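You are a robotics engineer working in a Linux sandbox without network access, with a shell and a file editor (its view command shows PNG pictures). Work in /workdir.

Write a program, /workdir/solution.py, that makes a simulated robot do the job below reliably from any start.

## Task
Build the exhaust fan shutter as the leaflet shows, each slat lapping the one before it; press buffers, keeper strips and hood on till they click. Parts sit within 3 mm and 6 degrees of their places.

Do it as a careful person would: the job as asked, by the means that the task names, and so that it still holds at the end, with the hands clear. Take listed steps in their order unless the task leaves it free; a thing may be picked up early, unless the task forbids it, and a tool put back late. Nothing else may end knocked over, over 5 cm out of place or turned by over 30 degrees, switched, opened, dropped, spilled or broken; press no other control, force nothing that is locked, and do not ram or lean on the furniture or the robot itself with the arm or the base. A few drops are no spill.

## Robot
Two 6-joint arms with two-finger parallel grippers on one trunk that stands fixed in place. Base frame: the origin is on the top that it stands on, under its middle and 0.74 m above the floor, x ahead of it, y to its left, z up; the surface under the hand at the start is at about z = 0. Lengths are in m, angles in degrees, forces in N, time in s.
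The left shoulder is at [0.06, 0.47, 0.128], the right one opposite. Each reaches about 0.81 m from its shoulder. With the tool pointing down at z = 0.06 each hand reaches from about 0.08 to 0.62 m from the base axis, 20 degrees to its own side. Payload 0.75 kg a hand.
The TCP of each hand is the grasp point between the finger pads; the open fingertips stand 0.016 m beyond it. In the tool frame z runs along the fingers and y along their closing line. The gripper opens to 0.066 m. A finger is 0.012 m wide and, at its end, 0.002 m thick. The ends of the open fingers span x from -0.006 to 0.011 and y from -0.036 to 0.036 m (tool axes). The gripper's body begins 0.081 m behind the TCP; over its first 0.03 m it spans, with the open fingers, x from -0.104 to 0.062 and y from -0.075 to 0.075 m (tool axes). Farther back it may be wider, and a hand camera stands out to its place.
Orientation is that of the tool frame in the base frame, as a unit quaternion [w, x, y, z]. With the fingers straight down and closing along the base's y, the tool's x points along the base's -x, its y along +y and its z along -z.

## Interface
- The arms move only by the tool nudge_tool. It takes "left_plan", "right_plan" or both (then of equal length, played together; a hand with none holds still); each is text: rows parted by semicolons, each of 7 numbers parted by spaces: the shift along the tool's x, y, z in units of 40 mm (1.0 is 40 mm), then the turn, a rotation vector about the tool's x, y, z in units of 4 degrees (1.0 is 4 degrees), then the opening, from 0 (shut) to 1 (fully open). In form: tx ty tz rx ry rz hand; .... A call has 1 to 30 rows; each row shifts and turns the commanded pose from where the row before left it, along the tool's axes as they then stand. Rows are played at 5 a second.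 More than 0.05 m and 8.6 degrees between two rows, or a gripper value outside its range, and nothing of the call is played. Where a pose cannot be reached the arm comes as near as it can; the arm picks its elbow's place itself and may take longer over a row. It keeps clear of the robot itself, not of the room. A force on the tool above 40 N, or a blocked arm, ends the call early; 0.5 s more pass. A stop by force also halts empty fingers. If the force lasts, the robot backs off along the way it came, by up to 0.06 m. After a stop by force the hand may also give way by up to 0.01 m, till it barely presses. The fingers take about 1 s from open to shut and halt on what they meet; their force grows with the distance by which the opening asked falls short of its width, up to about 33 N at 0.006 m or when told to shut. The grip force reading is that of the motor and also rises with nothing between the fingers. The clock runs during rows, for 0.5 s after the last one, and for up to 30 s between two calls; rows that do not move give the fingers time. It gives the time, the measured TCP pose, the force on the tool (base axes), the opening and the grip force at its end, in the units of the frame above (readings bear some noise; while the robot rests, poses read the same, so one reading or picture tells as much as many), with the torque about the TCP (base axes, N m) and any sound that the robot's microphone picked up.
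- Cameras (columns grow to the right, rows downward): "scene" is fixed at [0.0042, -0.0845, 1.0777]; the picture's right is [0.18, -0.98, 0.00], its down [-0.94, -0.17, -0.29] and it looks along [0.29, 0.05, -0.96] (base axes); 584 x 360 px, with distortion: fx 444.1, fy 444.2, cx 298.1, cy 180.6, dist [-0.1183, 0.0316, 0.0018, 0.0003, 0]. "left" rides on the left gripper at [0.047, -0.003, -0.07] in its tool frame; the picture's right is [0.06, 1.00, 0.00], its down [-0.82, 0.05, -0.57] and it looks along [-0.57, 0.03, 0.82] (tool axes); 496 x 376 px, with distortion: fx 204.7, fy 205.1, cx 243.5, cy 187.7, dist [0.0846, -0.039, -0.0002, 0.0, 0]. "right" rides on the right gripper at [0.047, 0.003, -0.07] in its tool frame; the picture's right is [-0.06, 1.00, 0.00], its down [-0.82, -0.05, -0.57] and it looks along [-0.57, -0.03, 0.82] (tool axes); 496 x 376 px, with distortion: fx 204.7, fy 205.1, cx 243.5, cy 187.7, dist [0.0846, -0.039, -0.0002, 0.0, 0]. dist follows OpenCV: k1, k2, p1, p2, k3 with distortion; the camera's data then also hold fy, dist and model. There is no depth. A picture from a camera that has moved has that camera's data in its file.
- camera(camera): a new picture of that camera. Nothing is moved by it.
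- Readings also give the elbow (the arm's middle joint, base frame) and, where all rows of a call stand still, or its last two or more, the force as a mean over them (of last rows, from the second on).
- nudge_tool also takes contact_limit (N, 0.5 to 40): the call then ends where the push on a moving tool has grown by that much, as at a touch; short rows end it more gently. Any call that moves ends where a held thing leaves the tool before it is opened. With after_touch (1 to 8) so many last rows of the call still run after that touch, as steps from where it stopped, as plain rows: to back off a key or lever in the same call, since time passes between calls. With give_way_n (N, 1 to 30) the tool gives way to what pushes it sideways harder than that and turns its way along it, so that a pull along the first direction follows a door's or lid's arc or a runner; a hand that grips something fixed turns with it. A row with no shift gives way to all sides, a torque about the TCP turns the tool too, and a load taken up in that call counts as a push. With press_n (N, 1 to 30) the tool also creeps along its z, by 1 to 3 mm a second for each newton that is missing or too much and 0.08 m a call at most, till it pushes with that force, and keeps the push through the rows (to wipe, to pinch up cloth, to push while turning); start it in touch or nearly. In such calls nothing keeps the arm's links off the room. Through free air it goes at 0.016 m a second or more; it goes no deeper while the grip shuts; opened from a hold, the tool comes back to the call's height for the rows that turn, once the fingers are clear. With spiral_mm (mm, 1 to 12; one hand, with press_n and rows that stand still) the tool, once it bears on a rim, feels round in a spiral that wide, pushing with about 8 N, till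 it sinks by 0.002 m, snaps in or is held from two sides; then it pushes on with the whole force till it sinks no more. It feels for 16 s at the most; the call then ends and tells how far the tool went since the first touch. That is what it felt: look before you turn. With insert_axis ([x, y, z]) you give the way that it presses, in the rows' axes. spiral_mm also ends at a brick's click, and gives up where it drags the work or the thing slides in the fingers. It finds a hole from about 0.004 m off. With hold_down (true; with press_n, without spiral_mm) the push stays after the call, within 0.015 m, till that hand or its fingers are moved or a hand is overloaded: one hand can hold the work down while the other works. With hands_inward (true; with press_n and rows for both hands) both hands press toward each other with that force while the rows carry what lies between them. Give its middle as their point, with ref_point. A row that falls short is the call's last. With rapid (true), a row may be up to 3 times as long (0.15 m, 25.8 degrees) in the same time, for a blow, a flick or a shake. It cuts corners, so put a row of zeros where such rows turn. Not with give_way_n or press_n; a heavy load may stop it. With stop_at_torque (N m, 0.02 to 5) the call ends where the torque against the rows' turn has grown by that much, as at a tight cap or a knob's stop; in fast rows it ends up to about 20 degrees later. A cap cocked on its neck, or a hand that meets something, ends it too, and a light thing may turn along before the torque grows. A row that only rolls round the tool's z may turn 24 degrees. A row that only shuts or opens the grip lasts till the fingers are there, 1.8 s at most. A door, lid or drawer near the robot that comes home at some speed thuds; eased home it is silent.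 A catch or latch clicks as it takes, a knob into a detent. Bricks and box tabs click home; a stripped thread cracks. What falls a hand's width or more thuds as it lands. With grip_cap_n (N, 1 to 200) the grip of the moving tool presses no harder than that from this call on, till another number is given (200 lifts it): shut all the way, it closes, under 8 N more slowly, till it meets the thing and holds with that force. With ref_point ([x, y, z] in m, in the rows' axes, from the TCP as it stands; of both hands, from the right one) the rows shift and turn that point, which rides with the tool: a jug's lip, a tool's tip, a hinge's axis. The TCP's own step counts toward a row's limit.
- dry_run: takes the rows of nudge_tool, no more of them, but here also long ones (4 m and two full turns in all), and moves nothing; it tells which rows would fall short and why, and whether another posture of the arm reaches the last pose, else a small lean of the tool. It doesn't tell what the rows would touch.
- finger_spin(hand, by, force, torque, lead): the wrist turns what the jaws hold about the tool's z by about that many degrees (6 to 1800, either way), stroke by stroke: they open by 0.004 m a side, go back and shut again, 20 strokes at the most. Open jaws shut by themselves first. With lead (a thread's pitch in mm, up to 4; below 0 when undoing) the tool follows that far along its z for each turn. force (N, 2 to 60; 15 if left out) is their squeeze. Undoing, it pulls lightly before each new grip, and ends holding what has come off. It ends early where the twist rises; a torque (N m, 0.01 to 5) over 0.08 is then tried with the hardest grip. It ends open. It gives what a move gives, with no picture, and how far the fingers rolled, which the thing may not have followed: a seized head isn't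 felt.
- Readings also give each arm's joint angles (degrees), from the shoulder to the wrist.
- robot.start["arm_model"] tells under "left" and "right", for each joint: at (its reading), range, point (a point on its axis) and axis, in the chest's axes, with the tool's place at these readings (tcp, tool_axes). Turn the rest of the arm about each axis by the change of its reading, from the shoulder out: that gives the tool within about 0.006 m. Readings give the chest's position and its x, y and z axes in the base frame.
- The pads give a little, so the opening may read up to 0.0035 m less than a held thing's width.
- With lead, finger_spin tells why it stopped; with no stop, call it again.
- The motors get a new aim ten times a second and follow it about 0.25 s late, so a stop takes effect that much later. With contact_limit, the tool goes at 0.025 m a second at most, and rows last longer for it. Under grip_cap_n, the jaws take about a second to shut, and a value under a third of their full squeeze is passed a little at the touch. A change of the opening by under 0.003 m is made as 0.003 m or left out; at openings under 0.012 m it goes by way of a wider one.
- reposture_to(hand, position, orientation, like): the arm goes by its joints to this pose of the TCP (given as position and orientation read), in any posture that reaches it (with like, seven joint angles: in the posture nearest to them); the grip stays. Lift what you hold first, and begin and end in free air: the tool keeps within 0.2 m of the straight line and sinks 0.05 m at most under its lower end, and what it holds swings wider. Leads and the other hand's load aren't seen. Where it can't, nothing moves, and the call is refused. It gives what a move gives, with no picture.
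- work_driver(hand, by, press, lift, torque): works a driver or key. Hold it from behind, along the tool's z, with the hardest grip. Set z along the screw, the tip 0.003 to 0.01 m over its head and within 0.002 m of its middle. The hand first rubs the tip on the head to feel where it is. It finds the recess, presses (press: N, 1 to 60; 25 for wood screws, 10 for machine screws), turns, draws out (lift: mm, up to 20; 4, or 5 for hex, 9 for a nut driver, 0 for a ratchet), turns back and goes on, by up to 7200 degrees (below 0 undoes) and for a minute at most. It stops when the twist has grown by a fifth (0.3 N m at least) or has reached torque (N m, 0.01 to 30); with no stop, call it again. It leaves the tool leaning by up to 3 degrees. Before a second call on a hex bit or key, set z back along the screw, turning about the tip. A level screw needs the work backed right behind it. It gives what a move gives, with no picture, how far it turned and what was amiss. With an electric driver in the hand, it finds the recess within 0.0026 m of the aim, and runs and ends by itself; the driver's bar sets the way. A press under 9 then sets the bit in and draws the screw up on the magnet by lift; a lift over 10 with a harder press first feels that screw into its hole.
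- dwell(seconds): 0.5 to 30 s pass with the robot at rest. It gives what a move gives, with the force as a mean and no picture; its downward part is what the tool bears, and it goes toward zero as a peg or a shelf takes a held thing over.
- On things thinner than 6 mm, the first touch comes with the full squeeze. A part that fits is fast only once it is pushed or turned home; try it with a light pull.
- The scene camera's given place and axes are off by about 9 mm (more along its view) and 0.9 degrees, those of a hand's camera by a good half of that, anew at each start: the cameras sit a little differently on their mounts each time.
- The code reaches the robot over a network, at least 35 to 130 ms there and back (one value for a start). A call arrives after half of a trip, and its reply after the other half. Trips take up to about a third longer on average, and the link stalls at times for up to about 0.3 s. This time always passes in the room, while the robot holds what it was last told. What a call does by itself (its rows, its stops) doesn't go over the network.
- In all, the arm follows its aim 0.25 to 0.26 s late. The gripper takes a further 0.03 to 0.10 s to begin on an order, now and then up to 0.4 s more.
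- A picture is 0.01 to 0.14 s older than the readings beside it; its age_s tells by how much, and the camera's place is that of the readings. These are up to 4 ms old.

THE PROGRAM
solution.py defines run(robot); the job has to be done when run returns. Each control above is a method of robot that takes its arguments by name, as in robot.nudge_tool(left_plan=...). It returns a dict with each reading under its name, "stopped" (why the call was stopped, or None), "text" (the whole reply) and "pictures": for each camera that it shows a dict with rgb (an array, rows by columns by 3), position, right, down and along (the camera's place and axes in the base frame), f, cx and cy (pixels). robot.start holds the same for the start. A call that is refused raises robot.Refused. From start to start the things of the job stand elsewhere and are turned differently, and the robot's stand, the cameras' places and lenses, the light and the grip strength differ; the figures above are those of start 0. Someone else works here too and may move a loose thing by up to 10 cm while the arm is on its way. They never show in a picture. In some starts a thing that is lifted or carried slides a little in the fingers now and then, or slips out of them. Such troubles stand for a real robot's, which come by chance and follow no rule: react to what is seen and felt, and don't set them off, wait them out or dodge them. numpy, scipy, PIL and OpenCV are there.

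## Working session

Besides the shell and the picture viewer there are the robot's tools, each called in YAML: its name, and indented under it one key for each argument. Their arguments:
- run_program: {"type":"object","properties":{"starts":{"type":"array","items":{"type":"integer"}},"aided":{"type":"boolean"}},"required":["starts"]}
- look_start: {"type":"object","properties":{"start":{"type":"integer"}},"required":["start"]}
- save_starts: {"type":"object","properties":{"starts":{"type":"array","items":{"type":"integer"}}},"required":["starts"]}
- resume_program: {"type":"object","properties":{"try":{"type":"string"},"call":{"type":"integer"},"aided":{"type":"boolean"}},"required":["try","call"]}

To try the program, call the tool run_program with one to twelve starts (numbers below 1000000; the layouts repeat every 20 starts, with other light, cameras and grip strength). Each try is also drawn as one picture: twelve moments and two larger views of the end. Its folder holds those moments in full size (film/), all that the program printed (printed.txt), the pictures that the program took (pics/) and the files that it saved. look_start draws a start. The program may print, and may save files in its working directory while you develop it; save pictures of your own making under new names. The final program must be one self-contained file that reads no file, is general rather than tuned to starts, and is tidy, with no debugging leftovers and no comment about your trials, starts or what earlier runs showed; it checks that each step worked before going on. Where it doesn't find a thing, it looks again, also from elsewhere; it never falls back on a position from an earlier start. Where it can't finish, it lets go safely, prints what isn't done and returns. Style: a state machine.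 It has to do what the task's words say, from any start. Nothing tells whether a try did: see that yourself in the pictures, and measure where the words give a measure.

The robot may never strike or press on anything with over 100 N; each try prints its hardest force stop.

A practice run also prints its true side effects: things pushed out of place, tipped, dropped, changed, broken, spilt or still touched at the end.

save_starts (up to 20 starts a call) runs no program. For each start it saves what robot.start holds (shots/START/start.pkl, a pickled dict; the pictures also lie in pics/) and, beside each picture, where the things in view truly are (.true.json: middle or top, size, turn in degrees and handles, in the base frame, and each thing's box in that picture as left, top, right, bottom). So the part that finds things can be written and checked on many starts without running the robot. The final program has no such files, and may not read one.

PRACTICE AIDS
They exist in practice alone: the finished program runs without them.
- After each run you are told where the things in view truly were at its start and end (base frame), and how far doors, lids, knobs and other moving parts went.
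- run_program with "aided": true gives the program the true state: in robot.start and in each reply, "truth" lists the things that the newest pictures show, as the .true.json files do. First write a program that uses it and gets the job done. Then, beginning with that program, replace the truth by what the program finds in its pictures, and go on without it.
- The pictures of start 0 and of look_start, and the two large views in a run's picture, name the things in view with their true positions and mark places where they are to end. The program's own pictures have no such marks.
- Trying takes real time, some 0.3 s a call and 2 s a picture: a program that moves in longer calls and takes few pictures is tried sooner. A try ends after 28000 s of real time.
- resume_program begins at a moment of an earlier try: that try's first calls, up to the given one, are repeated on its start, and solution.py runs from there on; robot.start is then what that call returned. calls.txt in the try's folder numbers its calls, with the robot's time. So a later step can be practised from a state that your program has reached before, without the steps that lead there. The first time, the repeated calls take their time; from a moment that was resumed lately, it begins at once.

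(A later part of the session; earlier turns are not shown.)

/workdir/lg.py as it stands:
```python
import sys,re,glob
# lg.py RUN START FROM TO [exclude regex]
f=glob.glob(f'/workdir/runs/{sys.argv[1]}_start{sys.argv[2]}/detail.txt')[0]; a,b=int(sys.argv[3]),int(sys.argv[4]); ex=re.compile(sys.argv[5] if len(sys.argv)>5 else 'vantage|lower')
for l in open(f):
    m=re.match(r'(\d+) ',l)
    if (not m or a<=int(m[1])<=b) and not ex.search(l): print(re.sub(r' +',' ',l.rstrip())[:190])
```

run_program:
  starts: [0,3,10,12,14,17,18]

```text
start 0: the program ran to its end; ended at 666 s after 374 calls; force stops 0; side effects: none; picture: runs/025_start0/film.png
truly, at the start (base frame, m): shutter frame middle [0.337, 0.089, 0.022], turned -85.0 degrees; shutter slat middle [0.242, 0.31, 0.024], turned -90.0 degrees; shutter slat middle [0.306, 0.31, 0.024], turned -90.0 degrees; shutter slat middle [0.37, 0.31, 0.024], turned -90.0 degrees; shutter slat middle [0.434, 0.31, 0.024], turned -90.0 degrees; shutter slat middle [0.498, 0.31, 0.024], turned -90.0 degrees; insect screen middle [0.327, -0.14, 0.024], turned -61.0 degrees; rubber buffer middle [0.462, -0.103, 0.015], turned -167.0 degrees; rubber buffer middle [0.285, -0.37, 0.006], turned -96.0 degrees; keeper strip middle [0.325, -0.267, 0.015], turned -90.0 degrees; keeper strip middle [0.327, -0.415, 0.011], turned -178.0 degrees; rain hood middle [0.472, -0.314, 0.016], turned -78.0 degrees; trim board middle [0.35, -0.205, 0.008], turned -90.0 degrees; slat board middle [0.37, 0.31, 0.011], turned -90.0 degrees; brown plug middle [0.525, -0.218, 0.006], turned 0.0 degrees; leaflet middle [0.635, 0.075, 0.133], turned -90.0 degrees
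truly, at the end (base frame, m): shutter frame middle [0.268, 0.062, 0.022], turned 180.0 degrees; shutter slat middle [0.248, 0.443, 0.024], turned -101.0 degrees; shutter slat middle [0.311, 0.431, 0.024], turned -102.0 degrees; shutter slat middle [0.373, 0.419, 0.024], turned -102.0 degrees; shutter slat middle [0.435, 0.404, 0.024], turned -102.0 degrees; shutter slat middle [0.498, 0.389, 0.024], turned -103.0 degrees; insect screen middle [0.327, -0.14, 0.024], turned -61.0 degrees; rubber buffer middle [0.228, 0.14, 0.025], turned -164.0 degrees; rubber buffer middle [0.308, 0.14, 0.026], turned -8.0 degrees; keeper strip middle [0.325, -0.267, 0.015], turned -90.0 degrees; keeper strip middle [0.327, -0.415, 0.011], turned -178.0 degrees; rain hood middle [0.268, -0.024, 0.052], turned 180.0 degrees; slat board middle [0.374, 0.42, 0.011], turned -103.0 degrees; trim board middle [0.35, -0.205, 0.008], turned -90.0 degrees; brown lead middle [0.525, -0.345, 0.003]; brown plug middle [0.525, -0.218, 0.006], turned 0.0 degrees
228 buffer, insert: the frame is not where it was
232 buffer, insert: the frame is not where it was
end: seated 3 calls 374 t 666.4 real 1299 cpu 79 MB 252

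start 3: the program ran to its end; ended at 558 s after 308 calls; force stops 1, the hardest at 41 N; side effects: none; picture: runs/025_start3/film.png
truly, at the start (base frame, m): shutter frame middle [0.257, 0.071, 0.022], turned 22.0 degrees; shutter slat middle [0.207, 0.293, 0.017], turned -124.0 degrees; shutter slat middle [0.305, 0.31, 0.024], turned -90.0 degrees; shutter slat middle [0.369, 0.31, 0.024], turned -90.0 degrees; shutter slat middle [0.433, 0.31, 0.024], turned -90.0 degrees; shutter slat middle [0.497, 0.31, 0.024], turned -90.0 degrees; insect screen middle [0.377, -0.162, 0.024], turned -91.0 degrees; rubber buffer middle [0.275, -0.125, 0.015], turned 150.0 degrees; rubber buffer middle [0.403, -0.326, 0.015], turned -80.0 degrees; keeper strip middle [0.335, -0.273, 0.015], turned -91.0 degrees; keeper strip middle [0.335, -0.414, 0.011], turned 16.0 degrees; rain hood middle [0.535, -0.197, 0.017], turned 178.0 degrees; slat board middle [0.37, 0.31, 0.011], turned -90.0 degrees; trim board middle [0.361, -0.211, 0.008], turned -91.0 degrees; leaflet middle [0.635, 0.075, 0.133], turned -90.0 degrees; brown plug middle [0.525, -0.218, 0.006], turned 0.0 degrees
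truly, at the end (base frame, m): shutter frame middle [0.269, 0.054, 0.022], turned -177.0 degrees; shutter slat middle [0.207, 0.293, 0.017], turned -124.0 degrees; shutter slat middle [0.305, 0.31, 0.024], turned -90.0 degrees; shutter slat middle [0.369, 0.31, 0.024], turned -90.0 degrees; shutter slat middle [0.433, 0.31, 0.024], turned -90.0 degrees; shutter slat middle [0.497, 0.31, 0.024], turned -90.0 degrees; insect screen middle [0.377, -0.161, 0.024], turned -91.0 degrees; rubber buffer middle [0.304, 0.135, 0.025], turned -139.0 degrees; rubber buffer middle [0.224, 0.131, 0.025], turned -25.0 degrees; keeper strip middle [0.335, -0.272, 0.015], turned -91.0 degrees; keeper strip middle [0.335, -0.414, 0.011], turned 16.0 degrees; rain hood middle [0.273, -0.032, 0.052], turned -177.0 degrees; slat board middle [0.37, 0.31, 0.011], turned -90.0 degrees; trim board middle [0.361, -0.211, 0.008], turned -91.0 degrees; brown lead middle [0.525, -0.345, 0.003]; brown plug middle [0.526, -0.472, 0.006], turned 0.0 degrees
112 hood, pick: the right arm was stopped: stopped in row 6 (right hand): the held thing left the tool; the commanded pose is now the measured one
183 buffer, pick: it is not where it was
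255 buffer, press_home: the right arm was stopped: stopped in row 5 (right hand): the force on the tool passed its limit at 41 N (the readings are from after the stop); the commanded pose is now the measured one
283 buffer, insert: the frame is not where it was
end: seated 3 calls 308 t 558.2 real 1030 cpu 61 MB 259

start 10: the program ran to its end; ended at 427 s after 191 calls; force stops 0; side effects: none; picture: runs/025_start10/film.png
truly, at the start (base frame, m): shutter frame middle [0.366, 0.022, 0.022], turned -94.0 degrees; shutter slat middle [0.214, 0.265, 0.024], turned -89.0 degrees; shutter slat middle [0.278, 0.266, 0.024], turned -89.0 degrees; shutter slat middle [0.342, 0.268, 0.024], turned -89.0 degrees; shutter slat middle [0.406, 0.27, 0.024], turned -89.0 degrees; shutter slat middle [0.47, 0.271, 0.024], turned -89.0 degrees; insect screen middle [0.328, -0.218, 0.024], turned -134.0 degrees; rubber buffer middle [0.199, -0.201, 0.006], turned 99.0 degrees; rubber buffer middle [0.207, -0.428, 0.006], turned 143.0 degrees; keeper strip middle [0.4, -0.417, 0.006], turned 88.0 degrees; keeper strip middle [0.245, -0.37, 0.015], turned 92.0 degrees; rain hood middle [0.485, -0.269, 0.012], turned 93.0 degrees; trim board middle [0.35, -0.255, 0.008], turned -90.0 degrees; slat board middle [0.342, 0.268, 0.011], turned -89.0 degrees; brown plug middle [0.525, -0.268, 0.006], turned 0.0 degrees; leaflet middle [0.639, 0.094, 0.133], turned -91.0 degrees
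truly, at the end (base frame, m): shutter frame middle [0.252, 0.052, 0.022], turned 180.0 degrees; shutter slat middle [0.214, 0.265, 0.024], turned -89.0 degrees; shutter slat middle [0.278, 0.266, 0.024], turned -89.0 degrees; shutter slat middle [0.342, 0.268, 0.024], turned -89.0 degrees; shutter slat middle [0.406, 0.27, 0.024], turned -89.0 degrees; shutter slat middle [0.47, 0.271, 0.024], turned -89.0 degrees; insect screen middle [0.328, -0.218, 0.024], turned -134.0 degrees; rubber buffer middle [0.199, -0.201, 0.006], turned 99.0 degrees; rubber buffer middle [0.207, -0.428, 0.006], turned 143.0 degrees; keeper strip middle [0.4, -0.417, 0.006], turned 88.0 degrees; keeper strip middle [0.245, -0.37, 0.015], turned 92.0 degrees; rain hood middle [0.485, -0.269, 0.012], turned 93.0 degrees; brown plug middle [0.525, -0.268, 0.006], turned 0.0 degrees; yellow plug middle [0.554, -0.268, 0.006], turned 0.0 degrees; brown lead middle [0.525, -0.395, 0.003]; yellow lead middle [0.555, -0.395, 0.003]
49 frame, pick: it is not where it was
69 frame, find: not found
174 hood, pick: something is in the fingers' way
191 hood, pick: something is in the fingers' way
end: seated 0 calls 191 t 426.7 real 702 cpu 66 MB 254

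start 12: the program ran to its end; ended at 392 s after 180 calls; force stops 1, the hardest at 42 N; side effects: shutter leaflet is still touched; picture: runs/025_start12/film.png
truly, at the start (base frame, m): shutter frame middle [0.336, 0.028, 0.022], turned -96.0 degrees; shutter slat middle [0.159, 0.257, 0.024], turned -88.0 degrees; shutter slat middle [0.223, 0.259, 0.024], turned -88.0 degrees; shutter slat middle [0.287, 0.262, 0.024], turned -88.0 degrees; shutter slat middle [0.351, 0.265, 0.024], turned -88.0 degrees; shutter slat middle [0.415, 0.267, 0.024], turned -88.0 degrees; insect screen middle [0.314, -0.203, 0.024], turned -92.0 degrees; keeper strip middle [0.297, -0.313, 0.015], turned 79.0 degrees; keeper strip middle [0.259, -0.452, 0.011], turned 157.0 degrees; rain hood middle [0.495, -0.249, 0.011], turned -35.0 degrees; trim board middle [0.298, -0.252, 0.008], turned -92.0 degrees; slat board middle [0.288, 0.262, 0.011], turned -88.0 degrees; brown plug middle [0.473, -0.271, 0.006], turned -2.0 degrees; leaflet middle [0.585, 0.025, 0.133], turned -90.0 degrees; yellow plug middle [0.501, -0.272, 0.006], turned -2.0 degrees; brown lead middle [0.468, -0.398, 0.003]
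truly, at the end (base frame, m): shutter frame middle [0.272, 0.044, 0.022], turned -180.0 degrees; shutter slat middle [0.159, 0.257, 0.024], turned -88.0 degrees; shutter slat middle [0.223, 0.259, 0.024], turned -88.0 degrees; shutter slat middle [0.287, 0.262, 0.024], turned -88.0 degrees; shutter slat middle [0.351, 0.265, 0.024], turned -88.0 degrees; shutter slat middle [0.415, 0.267, 0.024], turned -88.0 degrees; insect screen middle [0.314, -0.203, 0.024], turned -92.0 degrees; rubber buffer middle [0.175, -0.167, 0.015], turned 174.0 degrees; rubber buffer middle [0.174, -0.258, 0.015], turned 41.0 degrees; keeper strip middle [0.297, -0.313, 0.015], turned 79.0 degrees; keeper strip middle [0.259, -0.452, 0.011], turned 157.0 degrees; rain hood middle [0.242, 0.368, 0.01], turned 2.0 degrees; leaflet middle [0.586, 0.025, 0.133], turned -90.0 degrees; trim board middle [0.298, -0.252, 0.008], turned -92.0 degrees; slat board middle [0.288, 0.262, 0.011], turned -88.0 degrees; brown lead middle [0.468, -0.398, 0.003]
127 hood, hand_over: the fingers did not close on it as they should
147 hood, hand_over: it does not sit in the fingers as it should
161 hood, find: the right arm was stopped: stopped in row 16 (right hand): the force on the tool passed its limit at 42 N (the readings are from after the stop); the commanded pose is now the measured one
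180 hood, pick: it is not where it was
end: seated 0 calls 180 t 392.3 real 683 cpu 52 MB 253

start 14: the program ran to its end; ended at 729 s after 373 calls; force stops 1, the hardest at 44 N; side effects: trim board is still touched; picture: runs/025_start14/film.png
truly, at the start (base frame, m): shutter frame middle [0.279, 0.029, 0.022], turned -88.0 degrees; shutter slat middle [0.164, 0.25, 0.024], turned -88.0 degrees; shutter slat middle [0.228, 0.252, 0.024], turned -88.0 degrees; shutter slat middle [0.291, 0.255, 0.024], turned -88.0 degrees; shutter slat middle [0.355, 0.257, 0.024], turned -88.0 degrees; shutter slat middle [0.419, 0.259, 0.024], turned -88.0 degrees; insect screen middle [0.315, -0.205, 0.024], turned -90.0 degrees; rubber buffer middle [0.21, -0.111, 0.006], turned 176.0 degrees; rubber buffer middle [0.197, -0.461, 0.006], turned 104.0 degrees; keeper strip middle [0.275, -0.317, 0.015], turned -90.0 degrees; keeper strip middle [0.303, -0.396, 0.014], turned -73.0 degrees; rain hood middle [0.425, -0.225, 0.027], turned -90.0 degrees; trim board middle [0.3, -0.255, 0.008], turned -90.0 degrees; brown plug middle [0.475, -0.268, 0.006], turned 0.0 degrees; yellow plug middle [0.504, -0.268, 0.006], turned 0.0 degrees; leaflet middle [0.586, 0.135, 0.133], turned -93.0 degrees
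truly, at the end (base frame, m): shutter frame middle [0.274, 0.044, 0.022], turned 180.0 degrees; shutter slat middle [0.204, 0.343, 0.024], turned -83.0 degrees; shutter slat middle [0.267, 0.35, 0.024], turned -83.0 degrees; shutter slat middle [0.331, 0.358, 0.024], turned -83.0 degrees; shutter slat middle [0.394, 0.366, 0.024], turned -83.0 degrees; shutter slat middle [0.458, 0.373, 0.024], turned -82.0 degrees; insect screen middle [0.316, -0.205, 0.024], turned -90.0 degrees; rubber buffer middle [0.21, -0.111, 0.006], turned 176.0 degrees; rubber buffer middle [0.388, -0.319, 0.015], turned 144.0 degrees; keeper strip middle [0.275, -0.317, 0.015], turned -90.0 degrees; keeper strip middle [0.303, -0.396, 0.014], turned -73.0 degrees; rain hood middle [0.274, -0.042, 0.052], turned 180.0 degrees; trim board middle [0.3, -0.255, 0.008], turned -90.0 degrees; slat board middle [0.332, 0.358, 0.011], turned -83.0 degrees; brown plug middle [0.475, -0.268, 0.006], turned 0.0 degrees; yellow plug middle [0.504, -0.268, 0.006], turned 0.0 degrees
43 frame, pick: a pose is out of reach
92 frame, set_down: the right arm was stopped: stopped in row 7 (right hand): the arm was blocked; the commanded pose is now the measured one
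227 buffer, insert: the right arm was stopped: stopped in row 24 (right hand): the force on the tool passed its limit at 44 N (the readings are from after the stop); the commanded pose is now the measured one
231 buffer, insert: the frame is not where it was
265 buffer, insert: the frame is not where it was
373 buffer, pick: something is in the fingers' way
end: seated 1 calls 373 t 729.1 real 1261 cpu 104 MB 256

start 17: the program ran to its end; ended at 460 s after 212 calls; force stops 0; side effects: none; picture: runs/025_start17/film.png
truly, at the start (base frame, m): shutter frame middle [0.31, 0.062, 0.022], turned 94.0 degrees; shutter slat middle [0.203, 0.297, 0.024], turned -91.0 degrees; shutter slat middle [0.267, 0.296, 0.024], turned -91.0 degrees; shutter slat middle [0.331, 0.296, 0.024], turned -91.0 degrees; shutter slat middle [0.395, 0.295, 0.024], turned -91.0 degrees; shutter slat middle [0.459, 0.295, 0.024], turned -91.0 degrees; insect screen middle [0.365, -0.155, 0.024], turned -90.0 degrees; rubber buffer middle [0.244, -0.146, 0.015], turned -152.0 degrees; rubber buffer middle [0.355, -0.318, 0.015], turned 88.0 degrees; keeper strip middle [0.325, -0.267, 0.015], turned -90.0 degrees; keeper strip middle [0.226, -0.317, 0.015], turned -92.0 degrees; rain hood middle [0.492, -0.206, 0.014], turned -82.0 degrees; trim board middle [0.35, -0.205, 0.008], turned -90.0 degrees; slat board middle [0.331, 0.296, 0.011], turned -91.0 degrees; brown plug middle [0.526, -0.218, 0.006], turned 0.0 degrees; yellow plug middle [0.554, -0.218, 0.006], turned 0.0 degrees
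truly, at the end (base frame, m): shutter frame middle [0.272, 0.048, 0.022], turned 180.0 degrees; shutter slat middle [0.203, 0.297, 0.024], turned -91.0 degrees; shutter slat middle [0.267, 0.296, 0.024], turned -91.0 degrees; shutter slat middle [0.331, 0.296, 0.024], turned -91.0 degrees; shutter slat middle [0.395, 0.295, 0.024], turned -91.0 degrees; shutter slat middle [0.459, 0.295, 0.024], turned -91.0 degrees; insect screen middle [0.365, -0.155, 0.024], turned -90.0 degrees; rubber buffer middle [0.244, -0.146, 0.015], turned -152.0 degrees; rubber buffer middle [0.355, -0.318, 0.015], turned 88.0 degrees; keeper strip middle [0.325, -0.267, 0.015], turned -90.0 degrees; keeper strip middle [0.226, -0.317, 0.015], turned -92.0 degrees; brown lead middle [0.525, -0.345, 0.003]; yellow lead middle [0.555, -0.345, 0.003]; brown plug middle [0.526, -0.472, 0.006], turned 0.0 degrees; yellow plug middle [0.554, -0.472, 0.006], turned 0.0 degrees; brown plug middle [0.526, -0.218, 0.006], turned 0.0 degrees
48 frame, pick: it is not where it was
159 hood, insert: the frame is not where it was
190 hood, pick: it is not where it was
212 hood, find: not found
end: seated 0 calls 212 t 459.7 real 729 cpu 65 MB 258

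start 18: the program ran to its end; ended at 560 s after 302 calls; force stops 1, the hardest at 40 N; side effects: trim board is still touched; picture: runs/025_start18/film.png
truly, at the start (base frame, m): shutter frame middle [0.365, 0.071, 0.022], turned -7.0 degrees; shutter slat middle [0.241, 0.31, 0.024], turned -90.0 degrees; shutter slat middle [0.305, 0.31, 0.024], turned -90.0 degrees; shutter slat middle [0.369, 0.31, 0.024], turned -90.0 degrees; shutter slat middle [0.433, 0.31, 0.024], turned -90.0 degrees; shutter slat middle [0.497, 0.31, 0.024], turned -90.0 degrees; insect screen middle [0.365, -0.155, 0.024], turned -90.0 degrees; rubber buffer middle [0.2, -0.111, 0.006], turned 158.0 degrees; rubber buffer middle [0.265, -0.222, 0.015], turned 58.0 degrees; keeper strip middle [0.2, -0.295, 0.014], turned -83.0 degrees; keeper strip middle [0.355, -0.378, 0.011], turned -120.0 degrees; rain hood middle [0.573, -0.192, 0.011], turned 3.0 degrees; slat board middle [0.37, 0.31, 0.011], turned -90.0 degrees; trim board middle [0.35, -0.205, 0.008], turned -90.0 degrees; leaflet middle [0.635, 0.075, 0.133], turned -90.0 degrees; brown plug middle [0.529, -0.214, 0.006], turned -2.0 degrees
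truly, at the end (base frame, m): shutter frame middle [0.28, 0.041, 0.022], turned -179.0 degrees; shutter slat middle [0.241, 0.31, 0.024], turned -90.0 degrees; shutter slat middle [0.305, 0.31, 0.024], turned -90.0 degrees; shutter slat middle [0.369, 0.31, 0.024], turned -90.0 degrees; shutter slat middle [0.433, 0.31, 0.024], turned -90.0 degrees; shutter slat middle [0.497, 0.31, 0.024], turned -90.0 degrees; insect screen middle [0.365, -0.155, 0.024], turned -90.0 degrees; rubber buffer middle [0.2, -0.111, 0.006], turned 158.0 degrees; keeper strip middle [0.2, -0.295, 0.014], turned -83.0 degrees; keeper strip middle [0.355, -0.378, 0.011], turned -120.0 degrees; rain hood middle [0.281, -0.045, 0.052], turned -179.0 degrees; trim board middle [0.35, -0.205, 0.008], turned -90.0 degrees; slat board middle [0.37, 0.31, 0.011], turned -90.0 degrees; brown plug middle [0.532, -0.216, 0.006], turned -4.0 degrees; yellow plug middle [0.558, -0.215, 0.006], turned -1.0 degrees; orange work shirt middle [0.552, 0.542, 0.044], its own corners (two of the hem, then the upper outer ends) [[0.56, 0.448, 0.003], [0.533, 0.553, 0.002], [0.681, 0.462, 0.012], [0.492, 0.473, 0.001]], the middle of its top edge [0.584, 0.652, 0.004], 12% lying open
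175 hood, release: the left arm was stopped: stopped in row 6 (left hand): the force on the tool passed its limit at 40 N (the readings are from after the stop); the commanded pose is now the measured one
257 buffer, pick: something is in the fingers' way
272 buffer, pick: something is in the fingers' way
288 buffer, pick: something is in the fingers' way
302 buffer, pick: something is in the fingers' way
end: seated 2 calls 302 t 560.3 real 942 cpu 64 MB 256
```

```bash
cd /workdir && python lg.py 025 0 89 240
```

```text
89 examine hood 0.668 0 [54. 47. 40. 33. 25. 29. 29. 34.] W0.54 m0.55 w0.35 c0.71 s1.2 n265
91 examine hood 0.402 0 [42. 45. 36. 32. 29. 31. 29. 31.] W0.42 m0.55 w0.26 c0.40 s2.8 n319
93 examine hood 0.675 102 [59. 57. 75. 99. 56. 98. 63. 59.] W0.99 m0.99 w0.99 c1.00 s1.3 n139
95 examine hood 0.744 102 [64. 51. 69. 95. 67. 92. 71. 63.] W0.95 m0.96 w0.92 c0.96 s1.2 n200
95 sight hood W0.93 m0.94 w0.90 c0.95 s0.7 n206 [-0.1 -0.1 0.1 0.2 -0.9 -0.1]
95 check [[-225.9, 350.4, -13.9], [-127.6, 260.7, -13.2]] 105 False
95 STATE pick hood 0 t=204.5 real=331
95 pick right 9.23 1 0.046 0 0 0.013 sunk 0
97 sight hood W0.89 m0.89 w0.82 c0.95 s0.7 n220 [ 0. -0.3 -0.6 -0.1 0.1 0.1]
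107 grip 36 37.5
109 held W0.86 m0.89 w0.68 c0.99 s0.9 n179 [ -1.5 -1.2 5.9 2.7 -15.4 -0.4]
109 STATE route hood 0 t=225.5 real=365
109 route inf 8.51
109 STATE hand_over hood 0 t=225.5 real=365
109 meeting 0.304 (array([[-1. , -0. , -0. , 0.32], [ 0. , -0.6 , 0.8 , -0.16], [-0. , 0.8 , 0.6 , 0.13], [ 0. , 0. , 0. , 1. ]]), array([[-1. , 0. , 0. , -0.03], [ 0. , 1. , 0. , 0. ], [ 0.
111 held W0.85 m0.84 w0.73 c1.00 s0.4 n179 [ 0.2 0.3 -0.1 0.1 -0.1 -0.2]
115 sight hood W0.88 m0.90 w0.77 c0.96 s0.9 n178 [-3.6 -2.9 -1.4 -0.7 0.3 -0.1]
120 grip 17.2 18
124 held W0.89 m0.91 w0.84 c0.91 s1.1 n273 [-0.6 1.1 1.7 -0.2 0.3 0. ]
124 STATE route hood 0 t=254.4 real=423
124 route 0.0292 12
124 STATE insert hood 0 t=254.4 real=424
126 held W0.90 m0.89 w0.85 c0.95 s0.0 n273 [-0.1 0. -0. 0. -0. -0. ]
126 sight frame W0.93 m0.93 w0.90 c0.97 s0.3 n420 [-0.1 -0.2 -0.1 -0.1 0. 0.1]
126 off [[1.2, -29.9, 38.8], [1.2, -30.2, 39.1]]
135 held W0.90 m0.90 w0.86 c0.94 s0.2 n271 [-0.1 -0. -0.1 -0.1 0. -0.1]
135 sight frame W0.87 m0.89 w0.81 c0.91 s0.7 n332 [ 0.3 -0.1 0.6 -0.1 0. -0. ]
135 off [[0.6, -0.9, 9.8], [0.6, -0.7, 9.8]]
138 held W0.90 m0.90 w0.87 c0.95 s0.1 n272 [-0. -0.1 -0. -0.1 0. 0. ]
138 sight frame W0.86 m0.87 w0.78 c0.92 s0.5 n328 [-0.1 -0.3 0.2 -0.1 0. 0. ]
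138 off [[0.3, -0.1, 10.5], [0.3, -0.1, 10.6]]
146 held W0.88 m0.87 w0.82 c0.94 s0.4 n272 [-0.1 0.1 0.4 -0.6 0.4 -0.2]
146 sight frame W0.87 m0.89 w0.79 c0.92 s0.3 n316 [ 0. -0. 0.2 0.1 -0. -0. ]
146 off [[-0.3, -0.1, 3.1], [-0.3, 0.5, 1.9]]
146 STATE release hood 0 t=276.8 real=472
147 press 12 [-1. 2.1 7.8] [319.1 -22.08 52.18]
148 press 20 [ 0.3 0.5 14.5] [319.11 -21.76 51.39]
149 ! None heard: snap
149 press 28 [-1.7 2.7 20.1] [318.89 -21.77 50.74]
153 STATE check hood 0 t=288.0 real=497
155 sight frame W0.84 m0.91 w0.74 c0.82 s0.6 n492 [ 1. -0.1 -0.2 -0.1 0. -0.1]
155 seated W0.91 m0.90 w0.86 c0.99 s0.4 n276 [ 0.1 0.1 0.4 -0.1 0.2 -0.2]
155 check [[0.0, 0.0, 0.0], [-0.0, 0.0, 0.0]] 0 True
155 STATE next_part hood 1 t=290.8 real=503
155 STATE find buffer 1 t=290.8 real=503
155 leads [(0.78, [0.47, -0.098]), (0.78, [0.288, -0.364]), (0.57, [0.632, 0.26]), (0.44, [0.614, 0.224]), (0.38, [0.638, 0.228])]
159 examine buffer 0.877 0 [96. 68. 75. 81. 72.] W0.96 m0.98 w0.97 c0.93 s0.8 n69
162 examine buffer 0.859 0 [95. 81. 72. 73. 70.] W0.95 m0.97 w0.96 c0.90 s1.1 n53
162 sight buffer W0.94 m0.97 w0.96 c0.89 s1.7 n53 [ 1.6 1.8 0.7 0.1 -0.7 0. ]
164 sight buffer W0.96 m0.97 w0.97 c0.93 s0.9 n45 [ 0.2 0.8 -0.2 0.2 -0.3 1.2]
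164 hollow {1: np.float32(-0.037393432)}
164 check [[-211.0, 261.5, -12.5]] 0.783 False
164 STATE pick buffer 1 t=315.4 real=540
164 pick right 1.83 -1 0 -20 0 0.013 sunk 0.00264
167 sight buffer W0.93 m0.97 w0.95 c0.85 s1.1 n81 [-0.2 1.2 0.1 0.1 0.2 -1.1]
173 grip 10.6 12.3
175 held W0.82 m0.94 w0.90 c0.51 s1.1 n42 [ 0.3 1.2 0.2 -2.2 -0.2 -0.3]
175 STATE route buffer 1 t=333.0 real=572
175 route 0.385 12.2
175 STATE insert buffer 1 t=333.0 real=572
177 held W0.72 m0.82 w0.74 c0.54 s1.4 n41 [ 0.1 -1.1 1.3 1.9 1.6 0.4]
177 sight frame W0.71 m0.75 w0.59 c0.75 s0.8 n386 [ 0.3 -1.3 -0. -0.1 -0.1 0. ]
177 off [[0.5, 1.3, 34.4]]
186 held W0.78 m0.89 w0.80 c0.53 s1.1 n42 [-0. 0.7 -0.9 -0.1 -0.3 0.1]
186 sight frame W0.74 m0.78 w0.63 c0.76 s1.0 n360 [ 0.2 -0.1 0.5 -0.2 -0.2 0. ]
186 off [[0.1, 0.0, 9.0]]
196 held W0.75 m0.87 w0.59 c0.68 s0.4 n43 [-0. -0.3 0.1 -1.1 0.4 0.2]
196 slid W0.89 m0.97 w0.95 c0.66 s0.3 n40 [-0.1 -0.2 0. -1.2 0.6 0.3]
196 sight frame W0.73 m0.77 w0.63 c0.77 s0.8 n357 [-0.2 -0.1 0.2 -0.1 -0.2 0. ]
196 off [[0.0, -0.9, 1.9]]
196 STATE release buffer 1 t=357.4 real=629
197 press 12 [0.5 1.4 4.4] [228.84 131.63 38.69]
198 press 20 [ 0.7 1.9 12.5] [228.93 131.62 38.44]
199 press 28 [ 1.1 3.9 17.2] [228.94 131.3 37.8 ]
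200 press 36 [ 0.8 6.2 22.9] [229.05 131.38 37.75]
201 press 44 [ 2.7 7.5 36.2] [229.27 131.31 37.59]
204 ! None heard: snap
205 STATE check buffer 1 t=373.2 real=669
207 sight frame W0.87 m0.88 w0.81 c0.91 s0.7 n460 [-0.2 -1.4 -0.4 -0. 0. 0.4]
207 seated W0.86 m0.93 w0.92 c0.69 s1.7 n34 [-0.4 0.1 -2.1 -0.9 -0.3 -0.1]
207 check [[0.0, -0.0, -0.0]] 0 True
207 STATE next_part buffer 2 t=375.3 real=673
207 STATE find buffer 2 t=375.3 real=673
207 leads [(0.77, [0.286, -0.362]), (0.57, [0.632, 0.26]), (0.44, [0.614, 0.224]), (0.38, [0.638, 0.228])]
210 examine buffer 0.797 0 [93. 71. 67. 74. 68.] W0.93 m0.98 w0.97 c0.84 s1.7 n59
212 examine buffer 0.786 0 [94. 72. 65. 70. 65.] W0.94 m0.97 w0.96 c0.86 s1.4 n61
212 sight buffer W0.93 m0.97 w0.96 c0.83 s1.3 n60 [-0.6 -1. -0. -1. 0.1 2.8]
214 sight buffer W0.94 m0.97 w0.96 c0.87 s1.0 n64 [ 0.1 0.8 0.6 0.1 0.1 -1.5]
214 hollow {1: np.float32(-0.0025649753)}
214 check [[77.3, 505.6, -22.3]] 0.688 False
214 STATE pick buffer 2 t=392.2 real=701
214 pick right 2.4 -1 0 28 0 0.013 sunk 0.00342
216 sight buffer W0.99 m0.99 w0.99 c0.98 s0.3 n47 [-0.3 -0.1 0.1 -0.1 0. 0.1]
223 grip 10.6 12
225 held W0.92 m0.98 w0.97 c0.76 s0.9 n28 [-0. 0.3 1.7 -0.1 0.1 0. ]
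225 STATE route buffer 2 t=409.8 real=731
225 route 0.459 12.1
225 STATE insert buffer 2 t=409.8 real=731
228 held W0.88 m0.92 w0.83 c0.87 s1.5 n33 [ 0.1 -1.2 -1.7 1.6 -0.3 -0.5]
228 sight frame W0.18 m0.10 w0.09 c0.53 s3.3 n387 [ 1.6 -3.1 0.7 -0.5 -0.4 -0.6]
228 sight frame W0.23 m0.20 w0.10 c0.44 s1.8 n176 [14.2 -8.2 -0.9 0. 0. 3.5]
228 sight frame W0.24 m0.20 w0.04 c0.54 s2.0 n119 [ 28.2 -26.8 0.1 -0.2 0.1 17.1]
228 PRINT buffer, insert: the frame is not where it was
228 STATE recover buffer 2 t=420.4 real=793
230 STATE route buffer 2 t=425.2 real=809
230 route 0.5 12.3
230 STATE insert buffer 2 t=425.2 real=809
232 held W0.97 m0.99 w0.98 c0.92 s0.3 n30 [-0. -0.1 -0.2 -0.2 -0.2 -0.4]
232 sight frame W0.11 m0.10 w0.02 c0.28 s1.9 n170 [-0.4 -1.9 0.7 0. -0.1 -0.3]
232 sight frame W0.14 m0.11 w0.03 c0.35 s1.7 n171 [-2.8 -8.8 1.2 -0. 0.2 0.4]
232 sight frame W0.25 m0.21 w0.05 c0.63 s2.8 n498 [51.6 42.6 0.1 0.2 0.2 16.1]
232 PRINT buffer, insert: the frame is not where it was
232 STATE recover buffer 2 t=426.9 real=819
234 STATE set_down buffer 2 t=432.2 real=829
234 parking 1.97 [[-0.88 0. -0.47 0.17] [ 0. 1. 0. -0.19] [ 0.47 0. -0.88 0.02] [ 0. 0. 0. 1. ]]
```

View /workdir/runs/025_start0/film.png

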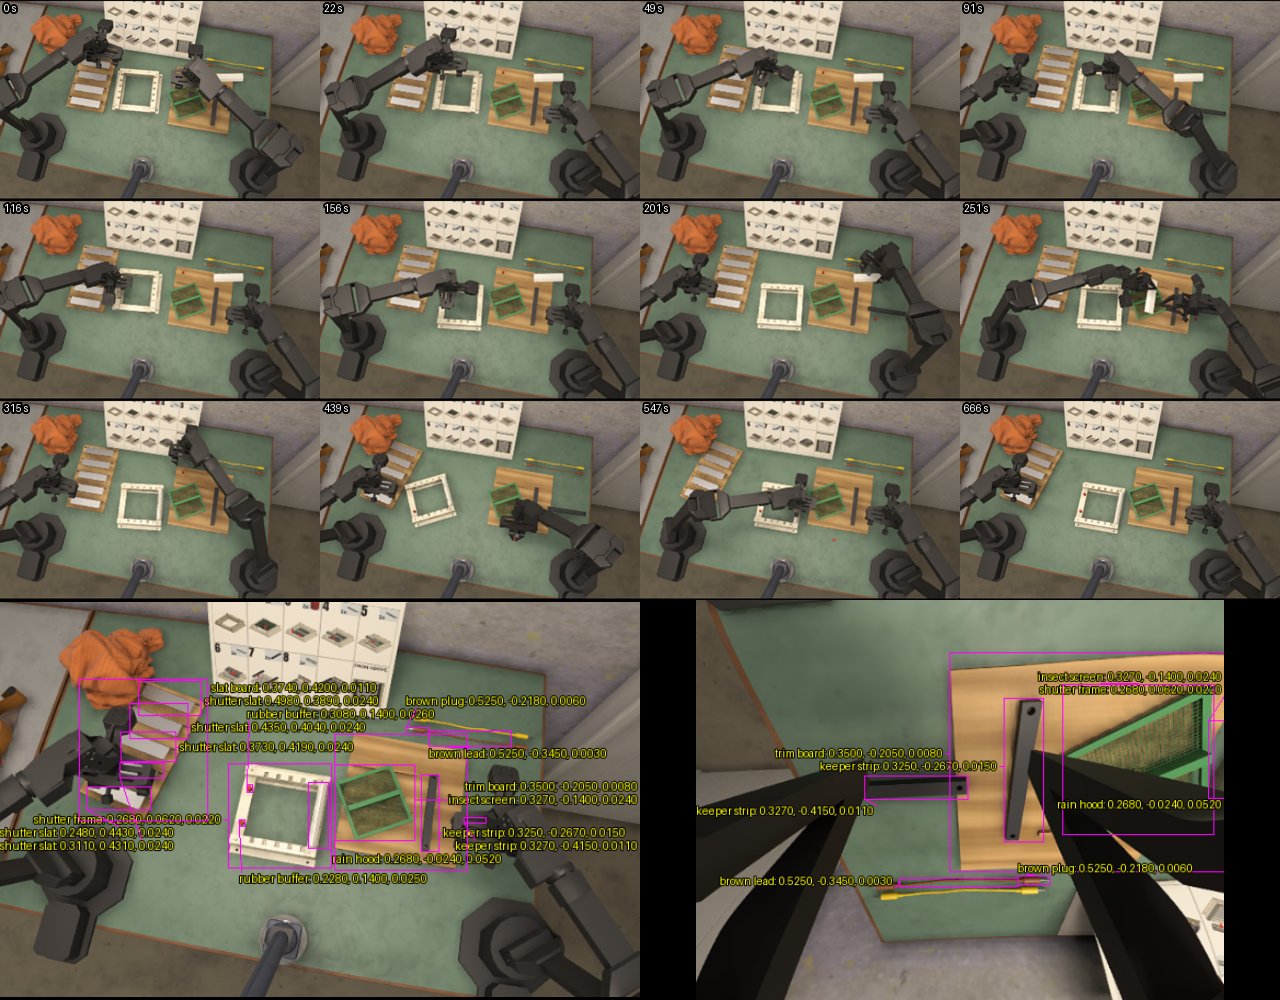

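```bash
cd /workdir && python lg.py 025 3 100 135 'vantage|lower|STATE|check'; echo ...; python lg.py 025 3 180 290 'vantage|STATE|leads'
```

```text
111 grip 36.1 37.3
112 ! stopped in row 6 (right hand): the held thing left the tool; the commanded pose is now the measured one stopped in row 6 (right hand): the held thing left the tool; the commanded pose 
112 PRINT hood, pick: the right arm was stopped: stopped in row 6 (right hand): the held thing left the tool; the commanded pose is now the measured one
114 leads [(0.55, [0.542, -0.016]), (0.54, [0.59, -0.13]), (0.53, [0.527, 0.026]), (0.52, [0.542, -0.061]), (0.51, [0.5, -0.358])]
116 examine hood 0.665 12 [59. 71. 80. 95. 76. 95. 77. 73.] W0.95 m0.97 w0.95 c0.96 s2.1 n168
119 examine hood 0.706 12 [71. 49. 80. 97. 65. 97. 76. 73.] W0.97 m0.98 w0.96 c0.99 s2.0 n161
119 sight hood W0.95 m0.97 w0.94 c0.96 s1.6 n160 [-0.4 0.5 0.5 -1.6 0.3 -0.1]
119 pick right 11.9 1 0.046 -10 0 0.013 sunk 0
121 sight hood W0.94 m0.95 w0.90 c0.97 s1.3 n189 [ 0.2 -0.2 0.1 -0.8 -0.1 0.2]
...
180 sight buffer W0.97 m0.98 w0.98 c0.94 s1.2 n65 [ 0.5 0.4 -0.5 -0.4 0.3 0.8]
180 hollow {1: np.float32(-0.009449342)}
180 check [[-176.8, 445.1, -12.6]] 0.604 False
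180 pick right 1.4 1 0 20 0 0.013 sunk 0.00264
183 sight buffer W0.01 m0.00 w0.02 c0.00 s0.3 n60 [-0.3 0. -0. 0. 0. 0. ]
183 PRINT buffer, pick: it is not where it was
188 examine buffer 0.821 0 [97. 73. 86. 79. 69.] W0.97 m0.99 w0.98 c0.93 s1.1 n56
190 examine buffer 0.862 0 [97. 76. 68. 68. 69.] W0.97 m0.99 w0.98 c0.94 s1.1 n69
190 sight buffer W0.97 m0.98 w0.98 c0.93 s1.2 n56 [ 1. 0.8 -0.4 -0.4 0.3 -1. ]
192 sight buffer W0.98 m0.99 w0.98 c0.95 s0.6 n65 [-0.5 -0.1 0.4 0. 0. -0. ]
192 hollow {1: np.float32(-0.010388022)}
192 check [[-239.3, 432.8, -11.4]] 0.542 False
192 pick right 1.39 1 0 20 0 0.013 sunk 0.00141
194 sight buffer W0.97 m0.98 w0.97 c0.96 s1.0 n55 [-0.4 0.2 -0.9 0. -0. 0.3]
199 lower 13.1 [-0.33 -0.72 12.92 0.35 -1. -0.51] F [ 2.9 1.2 -1. ]
200 lower 8.94 [-0.7 -0.16 8.79 0.51 -0.9 -0.51] F [0.6 0.1 0.9]
201 lower 3.61 [-1.62 -0.39 3.51 0.37 -0.55 -0.34] F [-0.5 0.1 -0.1]
202 lower -0.298 [-1.31 -0.82 -0.36 0.23 -0.36 -0.39] F [-0.5 -0.2 2. ]
203 grip 10.7 12.1
205 held W0.96 m0.99 w0.98 c0.88 s0.6 n37 [-0.5 -0.6 -0.1 1. 0.1 0.3]
205 route 0.0467 12
207 held W0.95 m0.98 w0.98 c0.91 s2.2 n36 [ 0.3 -1.5 -0.5 -5.6 -0.8 0.4]
207 sight frame W0.42 m0.43 w0.18 c0.86 s4.8 n286 [-2.2 4.8 -3. 0.4 0.3 0.6]
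207 sight frame W0.83 m0.85 w0.80 c0.85 s1.4 n371 [-1.8 14.1 -0.4 0.1 0. 2.9]
207 off [[-6.2, 15.8, 25.8]]
212 held W0.90 m0.93 w0.89 c0.89 s1.9 n37 [-0. -0.2 -0.7 -0.6 1.6 0. ]
212 sight frame W0.85 m0.87 w0.68 c0.98 s0.7 n221 [-0. 0. 0.5 -0.1 0. 0.1]
212 off [[0.3, 0.0, 9.0]]
213 lower 4.26 [ 1.02 -0.49 4.22 -0.62 1.64 0.3 ] F [-1.1 -2.9 0.6]
214 lower 3.51 [ 3.12 1.46 3.54 -0.34 0.17 0.3 ] F [-0.6 -1.4 4.4]
215 lower 3.43 [ 2.77 1.24 3.57 -0.76 -0.53 0.05] F [1.4 2.2 6.6]
216 held W0.91 m0.94 w0.84 c0.93 s1.2 n38 [ 0.7 -0.1 -1.3 -0.8 -2. -0.1]
216 sight frame W0.85 m0.85 w0.76 c0.92 s0.5 n239 [-0.1 0. 0.3 -0.1 -0. 0. ]
216 off [[-3.8, -0.6, 2.1]]
217 press 12 [2. 1.2 7.1] [234.48 128.66 41.24]
218 press 20 [ 0.8 0.8 14.3] [234.42 128.59 41.26]
219 press 28 [-0.3 -1.9 18.8] [234.28 128.23 41.23]
220 press 36 [ 1. 3.3 26.6] [234.19 127.74 41.1 ]
221 press 44 [ 0.5 1.5 30.7] [231.53 125.38 34.83]
222 press 48.3 [ 1.3 3.9 33.2] [231.5 125.21 34.92]
228 sight frame W0.89 m0.91 w0.83 c0.91 s0.7 n668 [-0.8 -1.4 -0.1 0.1 0. 0.4]
228 seated W0.94 m0.98 w0.98 c0.84 s0.4 n33 [ 0.1 0. -0.5 -0.3 -0.1 -0. ]
228 check [[-0.1, 0.0, -0.5]] 0.304 False
232 lower 6.98 [-0.05 0.98 6.95 0.09 0.21 0.21] F [3.3 6.1 0.1]
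233 lower 5.55 [-0.21 0.32 5.54 -0.02 0.16 0.13] F [ 2.8 5.2 -0.4]
234 lower 4.57 [ 0.18 0.64 4.55 0.14 -0.07 0.04] F [1.2 3.2 0.9]
235 lower 4.62 [ 0.32 0.53 4.58 0.3 -0.17 -0.15] F [2.4 5.7 2. ]
236 lower 4.57 [ 0.35 0.73 4.5 0.49 -0.28 -0.26] F [2.2 3.9 3.1]
237 press 12 [ 0.5 -0.5 8.6] [229.87 127.82 46.97]
238 press 20 [ 0.1 1.7 15.4] [230.06 127.26 46.43]
239 press 28 [ 0.3 3.3 20.7] [229.78 126.76 46.32]
240 press 36 [ 1.4 2.7 27.8] [229.92 126.8 46.25]
241 press 44 [ 2.4 3.9 34.9] [229.94 126.79 46.17]
245 sight frame W0.90 m0.92 w0.86 c0.91 s0.4 n543 [ 0. -0.2 -0.2 0. 0.1 0. ]
245 seated W0.95 m0.98 w0.98 c0.87 s0.4 n30 [-0.2 0.4 0.3 -0.1 0. 0. ]
245 check [[0.2, -0.4, 0.3]] 0.125 False
248 lower 6.04 [-0.15 -0.3 6.06 -0.05 -0.2 -0.07] F [0.3 2.2 0.1]
249 lower 3.79 [ 0.8 0.26 3.72 0.43 -0.11 -0.25] F [ 0.6 -1.5 9.9]
249 lower 3.79 [ 0.8 0.26 3.72 0.43 -0.11 -0.25] F [ 0.6 -1.5 9.9]
250 press 12 [-1.2 -3.1 5.7] [229.83 125.74 46.55]
251 press 20 [ 1.5 2.8 14.4] [229.98 125.85 46.18]
252 press 28 [ 1.3 1.6 20. ] [229.88 125.36 46.12]
253 press 36 [ 1.4 3.8 29.1] [230.12 125.56 46.13]
254 press 43.6 [ 0.7 -0.2 33.4] [230.18 125.58 46.06]
255 ! stopped in row 5 (right hand): the force on the tool passed its limit at 41 N (the readings are from after the stop); the commanded pose is now the measured one heard: snap | stopped i
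255 PRINT buffer, press_home: the right arm was stopped: stopped in row 5 (right hand): the force on the tool passed its limit at 41 N (the readings are from after the stop); the commanded p
259 sight frame W0.90 m0.91 w0.85 c0.92 s0.5 n547 [ 0.3 0.3 -0.1 0.1 0.1 0. ]
259 seated W0.94 m0.98 w0.98 c0.83 s0.3 n30 [-0.2 0.3 0.1 -0.1 -0. 0. ]
259 check [[0.0, 0.0, 0.0]] 0 True
261 examine buffer 0.863 0 [98. 71. 69. 73. 66.] W0.98 m0.99 w0.99 c0.94 s0.7 n64
263 examine buffer 0.864 0 [98. 77. 70. 69. 70.] W0.98 m0.99 w0.99 c0.95 s1.1 n70
263 sight buffer W0.98 m0.99 w0.99 c0.93 s0.6 n64 [-0.2 -0.4 -0. -0.4 -0. 0.4]
265 sight buffer W0.98 m0.99 w0.98 c0.96 s0.6 n64 [-0.3 -0.1 -0.2 0.2 -0.1 0.2]
265 hollow {1: np.float32(-0.004949101)}
265 check [[42.5, 257.9, -11.2]] 0.28 False
265 pick left 1.95 -1 0 20 0 0.013 sunk 0.00127
268 sight buffer W0.97 m0.98 w0.98 c0.95 s0.8 n67 [-0.3 -0.4 0.4 -0.4 -0.2 0.7]
271 lower 13.8 [ 0.16 -1.32 13.78 -0.42 -0.04 0.14] F [ 1.4 -5.4 0.1]
272 lower 11.8 [ 0.03 -1.02 11.77 -0.44 -0.08 0.06] F [ 2.9 -5.3 -0.4]
273 lower 8.41 [ 0.72 0.95 8.4 -0.08 -0.36 0.08] F [ 2. -5.4 -0.2]
274 lower 2.06 [-0.05 1.24 2.02 -0.26 -0.53 0.17] F [ 2.3 -5.1 -0.6]
275 lower -1.16 [-0.11 1.13 -1.27 -0.66 -0.6 0.26] F [ 2.8 -5.2 -0.3]
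276 grip 10.7 12.2
278 held W0.94 m0.97 w0.96 c0.85 s0.6 n40 [-0.3 0.5 -0.7 0.2 -0.1 -0.2]
278 route 0 12.1
280 held W0.88 m0.91 w0.90 c0.84 s2.4 n42 [ 1.3 -0.4 -1.6 -0.7 -5.3 -2.1]
280 sight frame W0.81 m0.85 w0.70 c0.84 s0.9 n311 [-0.2 -0.3 0.1 0.2 0.1 0. ]
280 off [[0.1, 1.5, 34.9]]
283 held W0.87 m0.89 w0.79 c0.90 s0.8 n42 [ 0. -0.1 0.1 -0.7 0.2 0.2]
283 sight frame W0.63 m0.74 w0.43 c0.64 s1.6 n274 [-0.2 0. -0. 0.3 0.3 0.1]
283 sight frame W0.63 m0.74 w0.44 c0.64 s1.4 n275 [-0.2 0. -0. 0.3 0.3 0.1]
283 sight frame W0.63 m0.74 w0.44 c0.64 s1.4 n275 [-0.2 0. -0. 0.3 0.3 0.1]
283 PRINT buffer, insert: the frame is not where it was
285 route 0.106 12.5
287 held W0.80 m0.85 w0.76 c0.78 s1.9 n38 [ 0.8 0.8 0.4 3.7 -3.2 0.7]
287 slid W0.87 m0.94 w0.90 c0.71 s0.6 n41 [ 0.9 0.9 0.4 4.2 -3.9 -0.2]
287 sight frame W0.85 m0.88 w0.75 c0.91 s1.2 n363 [-0.1 0.3 0.1 0.2 0.1 0.2]
287 off [[-2.1, -2.1, 39.9]]
```

```bash
cd /workdir && for s in 0 3 14 18; do echo == $s; grep -E 'press |heard|STATE (release|press_home)|   pick ' runs/025_start$s/detail.txt | cut -c1-100 | awk '/press /{printf "%s%s ", $3, "→"; match($0,/\[[^]]*\]/); a=substr($0,RSTART+1,RLENGTH-2); n=split(a,b," "); printf "%s(z%s) ", b[n], $NF; next} {print ""; printf "%s ", $0}' | sed 's/  */ /g'; echo; done; grep -hE 'press |heard|STATE (release|press_home)|   pick ' runs/02[1-3]_start0/detail.txt | cut -c1-90 | head -40
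```

```text
== 0

43 pick left 2.47 1 0 0 0 0.013 sunk 0 
95 pick right 9.23 1 0.046 0 0 0.013 sunk 0 
146 STATE release hood 0 t=276.8 real=472 12→ 7.8(z52.18]) 20→ 14.5(z51.39]) 
149 ! None heard: snap 28→ 20.1(z50.74]) 
164 pick right 1.83 -1 0 -20 0 0.013 sunk 0.00264 
196 STATE release buffer 1 t=357.4 real=629 12→ 4.4(z38.69]) 20→ 12.5(z38.44]) 28→ 17.2(z]) 36→ 22.9(z37.75]) 44→ 36.2(z37.59]) 
204 ! None heard: snap 
214 pick right 2.4 -1 0 28 0 0.013 sunk 0.00342 
281 pick left 1.11 1 0 0 0 0.013 sunk 0 
328 pick right 2.52 1 0 -28 0 0.013 sunk 0.0037 
361 STATE release buffer 2 t=641.3 real=1237 12→ 4.(z43.68]) 20→ 13.3(z38.84]) 28→ 16.7(z]) 36→ 20.8(z38.05]) 44→ 27.8(z37.99]) 
367 ! None heard: snap 49.3→ 35.1(z]) 
368 ! None heard: pop 
== 3

46 pick left 0.428 -1 0.02 0 0 0.013 sunk 0 
97 pick right 11 1 0.046 -20 0 0.013 sunk 0 
119 pick right 11.9 1 0.046 -10 0 0.013 sunk 0 
162 STATE release hood 0 t=304.3 real=526 12→ 10.8(z53.25]) 20→ 11.3(z53.17]) 28→ 17.7(z52.46]) 
166 ! None heard: snap 36→ 28.9(z51.97]) 
180 pick right 1.4 1 0 20 0 0.013 sunk 0.00264 
192 pick right 1.39 1 0 20 0 0.013 sunk 0.00141 
216 STATE release buffer 1 t=404.8 real=708 12→ 7.1(z41.24]) 20→ 14.3(z41.26]) 28→ 18.8(z41.23]) 36→ 26.6(z]) 44→ 30.7(z34.83]) 48.3→ 33.2(z34.92]) 
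228 STATE press_home buffer 1 t=424.0 real=753 12→ 8.6(z46.97]) 20→ 15.4(z46.43]) 28→ 20.7(z46.32]) 36→ 27.8(z46.25]) 44→ 34.9(z46.17]) 
245 STATE press_home buffer 1 t=449.7 real=805 12→ 5.7(z46.55]) 20→ 14.4(z46.18]) 28→ 20.(z46.12]) 36→ 29.1(z46.13]) 43.6→ 33.4(z46.06]) 
255 ! stopped in row 5 (right hand): the force on the tool passed its limit at 41 N (the reading 
265 pick left 1.95 -1 0 20 0 0.013 sunk 0.00127 
296 STATE release buffer 2 t=530.2 real=972 12→ 5.4(z37.05]) 20→ 9.5(z36.85]) 28→ 15.5(z36.75]) 
300 ! None heard: snap 36→ 21.1(z35.86]) 
== 14

43 pick right 5.38 1 0.02 0 0 0.013 sunk 0 
68 pick right 6.86 -1 -0.02 0 0 0.013 sunk 0 
119 pick left 6.67 -1 0.02 0 0 0.007 sunk 0 
170 pick right 2.56 1 0.014 0 0 0.013 sunk 0 
201 STATE release hood 0 t=426.4 real=678 12→ 8.4(z56.29]) 20→ 15.2(z56.21]) 
204 ! None heard: snap 28→ 19.9(z55.22]) 
216 pick right 2.59 -1 0 28 0 0.013 sunk 0.00246 
251 pick right 2.13 1 0 20 0 0.013 sunk 0.00245 
312 pick left 0.0889 1 0 0 0 0.013 sunk 0 
367 pick right 17.7 1 0 10 0 0.013 sunk 0.00571 
== 18

45 pick left 0 1 0 0 0 0.013 sunk 0 
95 pick right 12.8 -1 0.046 -28 12 0.013 sunk 0.00106 
169 STATE release hood 0 t=312.8 real=525 12→ 3.7(z50.77]) 20→ 9.5(z50.27]) 28→ 18.8(z50.19]) 36→ 28.(z50.11]) 42.3→ 28.8(z50.01]) 
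180 STATE press_home hood 0 t=332.0 real=563 12→ 2.(z87.33]) 20→ 10.7(z87.14]) 28→ 18.1(z86.99]) 
190 ! None heard: snap 36→ 20.5(z86.05]) 
201 pick right 1.33 1 0 20 0 0.013 sunk 0.00101 
236 STATE release buffer 1 t=423.1 real=722 12→ 1.7(z36.16]) 
238 ! None heard: snap 20→ 12.2(z34.72]) 
251 pick right 1.93 -1 0 -20 0 0.013 sunk 0.00621 
267 pick right 2.14 1 0 20 0 0.013 sunk 0.00604 
280 pick right 2.23 -1 0 20 0 0.013 sunk 0.00608 
297 pick right 2.34 -1 0 -20 0 0.013 sunk 0.00654 
45   pick left 2.47 1 0 0 0.013 sunk 0
104   pick right 1.05 1 0.018 10 0.013 sunk 0
147 STATE release insect screen 0 t=287.3 real=73
160   pick right 1.89 -1 0 -20 0.013 sunk 0.00263
216   pick right 1.86 1 0 -20 0.013 sunk 0.00375
261 STATE release buffer 1 t=451.7 real=361
262       press 10 [0.9 3.1 5. ] [226.63 129.5   42.27] []
263       press 17 [ 1.9  2.9 13. ] [226.82 129.6   42.07] []
264     ! None heard: snap
264       press 24 [-0.5 -0.8 16.4] [227.07 129.79  41.05] ['heard: snap']
276   pick right 2.41 -1 0 28 0.013 sunk 0.00337
317 STATE release buffer 2 t=534.1 real=509
318       press 10 [3.1 4.3 7.4] [306.96 127.85  36.17] []
319       press 17 [ 3.   3.  10.9] [306.7  127.43  35.97] []
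320       press 24 [ 0.8  1.4 15.1] [306.84 127.31  35.87] []
321     ! None heard: snap
321       press 31 [ 2.8  8.5 19.9] [307.15 127.06  34.88] ['heard: snap']
331   pick left 0 1 0.028 0 0.013 sunk 0
361 STATE release slat 3 t=599.1 real=628
370   pick left 0 1 0.028 0 0.013 sunk 0
390 STATE release slat 4 t=643.8 real=72
399   pick left 0 1 0.028 0 0.013 sunk 0
429 STATE release slat 5 t=700.2 real=194
438   pick left 0 1 0.028 0 0.013 sunk 0
466 STATE release slat 6 t=754.5 real=309
482   pick left 0.876 -1 0.028 -10 0.013 sunk 0
517 STATE release slat 7 t=830.4 real=473
528   pick right 1.29 -1 0.038 0 0.013 sunk 0
565 STATE release keeper strip 8 t=898.9 real=616
566       press 10 [-0.8 -0.4  4. ] [198.43   9.58  53.44] []
567       press 17 [ 1.1  2.2 12.3] [198.54   9.42  53.29] []
568       press 24 [ 1.   2.3 18.3] [198.52   9.29  53.18] []
569       press 31 [ 1.3  4.5 23.3] [198.58   9.19  53.1 ] []
570       press 38 [ 1.4  4.2 28.1] [198.58   9.09  53.02] []
571     ! None heard: snap
575 STATE press_home keeper strip 8 t=913.7 real=658
581       press 10 [-0.4  1.2  9.6] [206.18 -27.07  63.02] []
582       press 17 [-0.3  0.  16.3] [206.25 -27.16  63.07] []
583       press 24 [-0.1  0.3 20.3] [206.24 -27.25  63.01] []
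584       press 31 [ 0.2 -0.9 27.4] [206.32 -27.32  62.95] []
```

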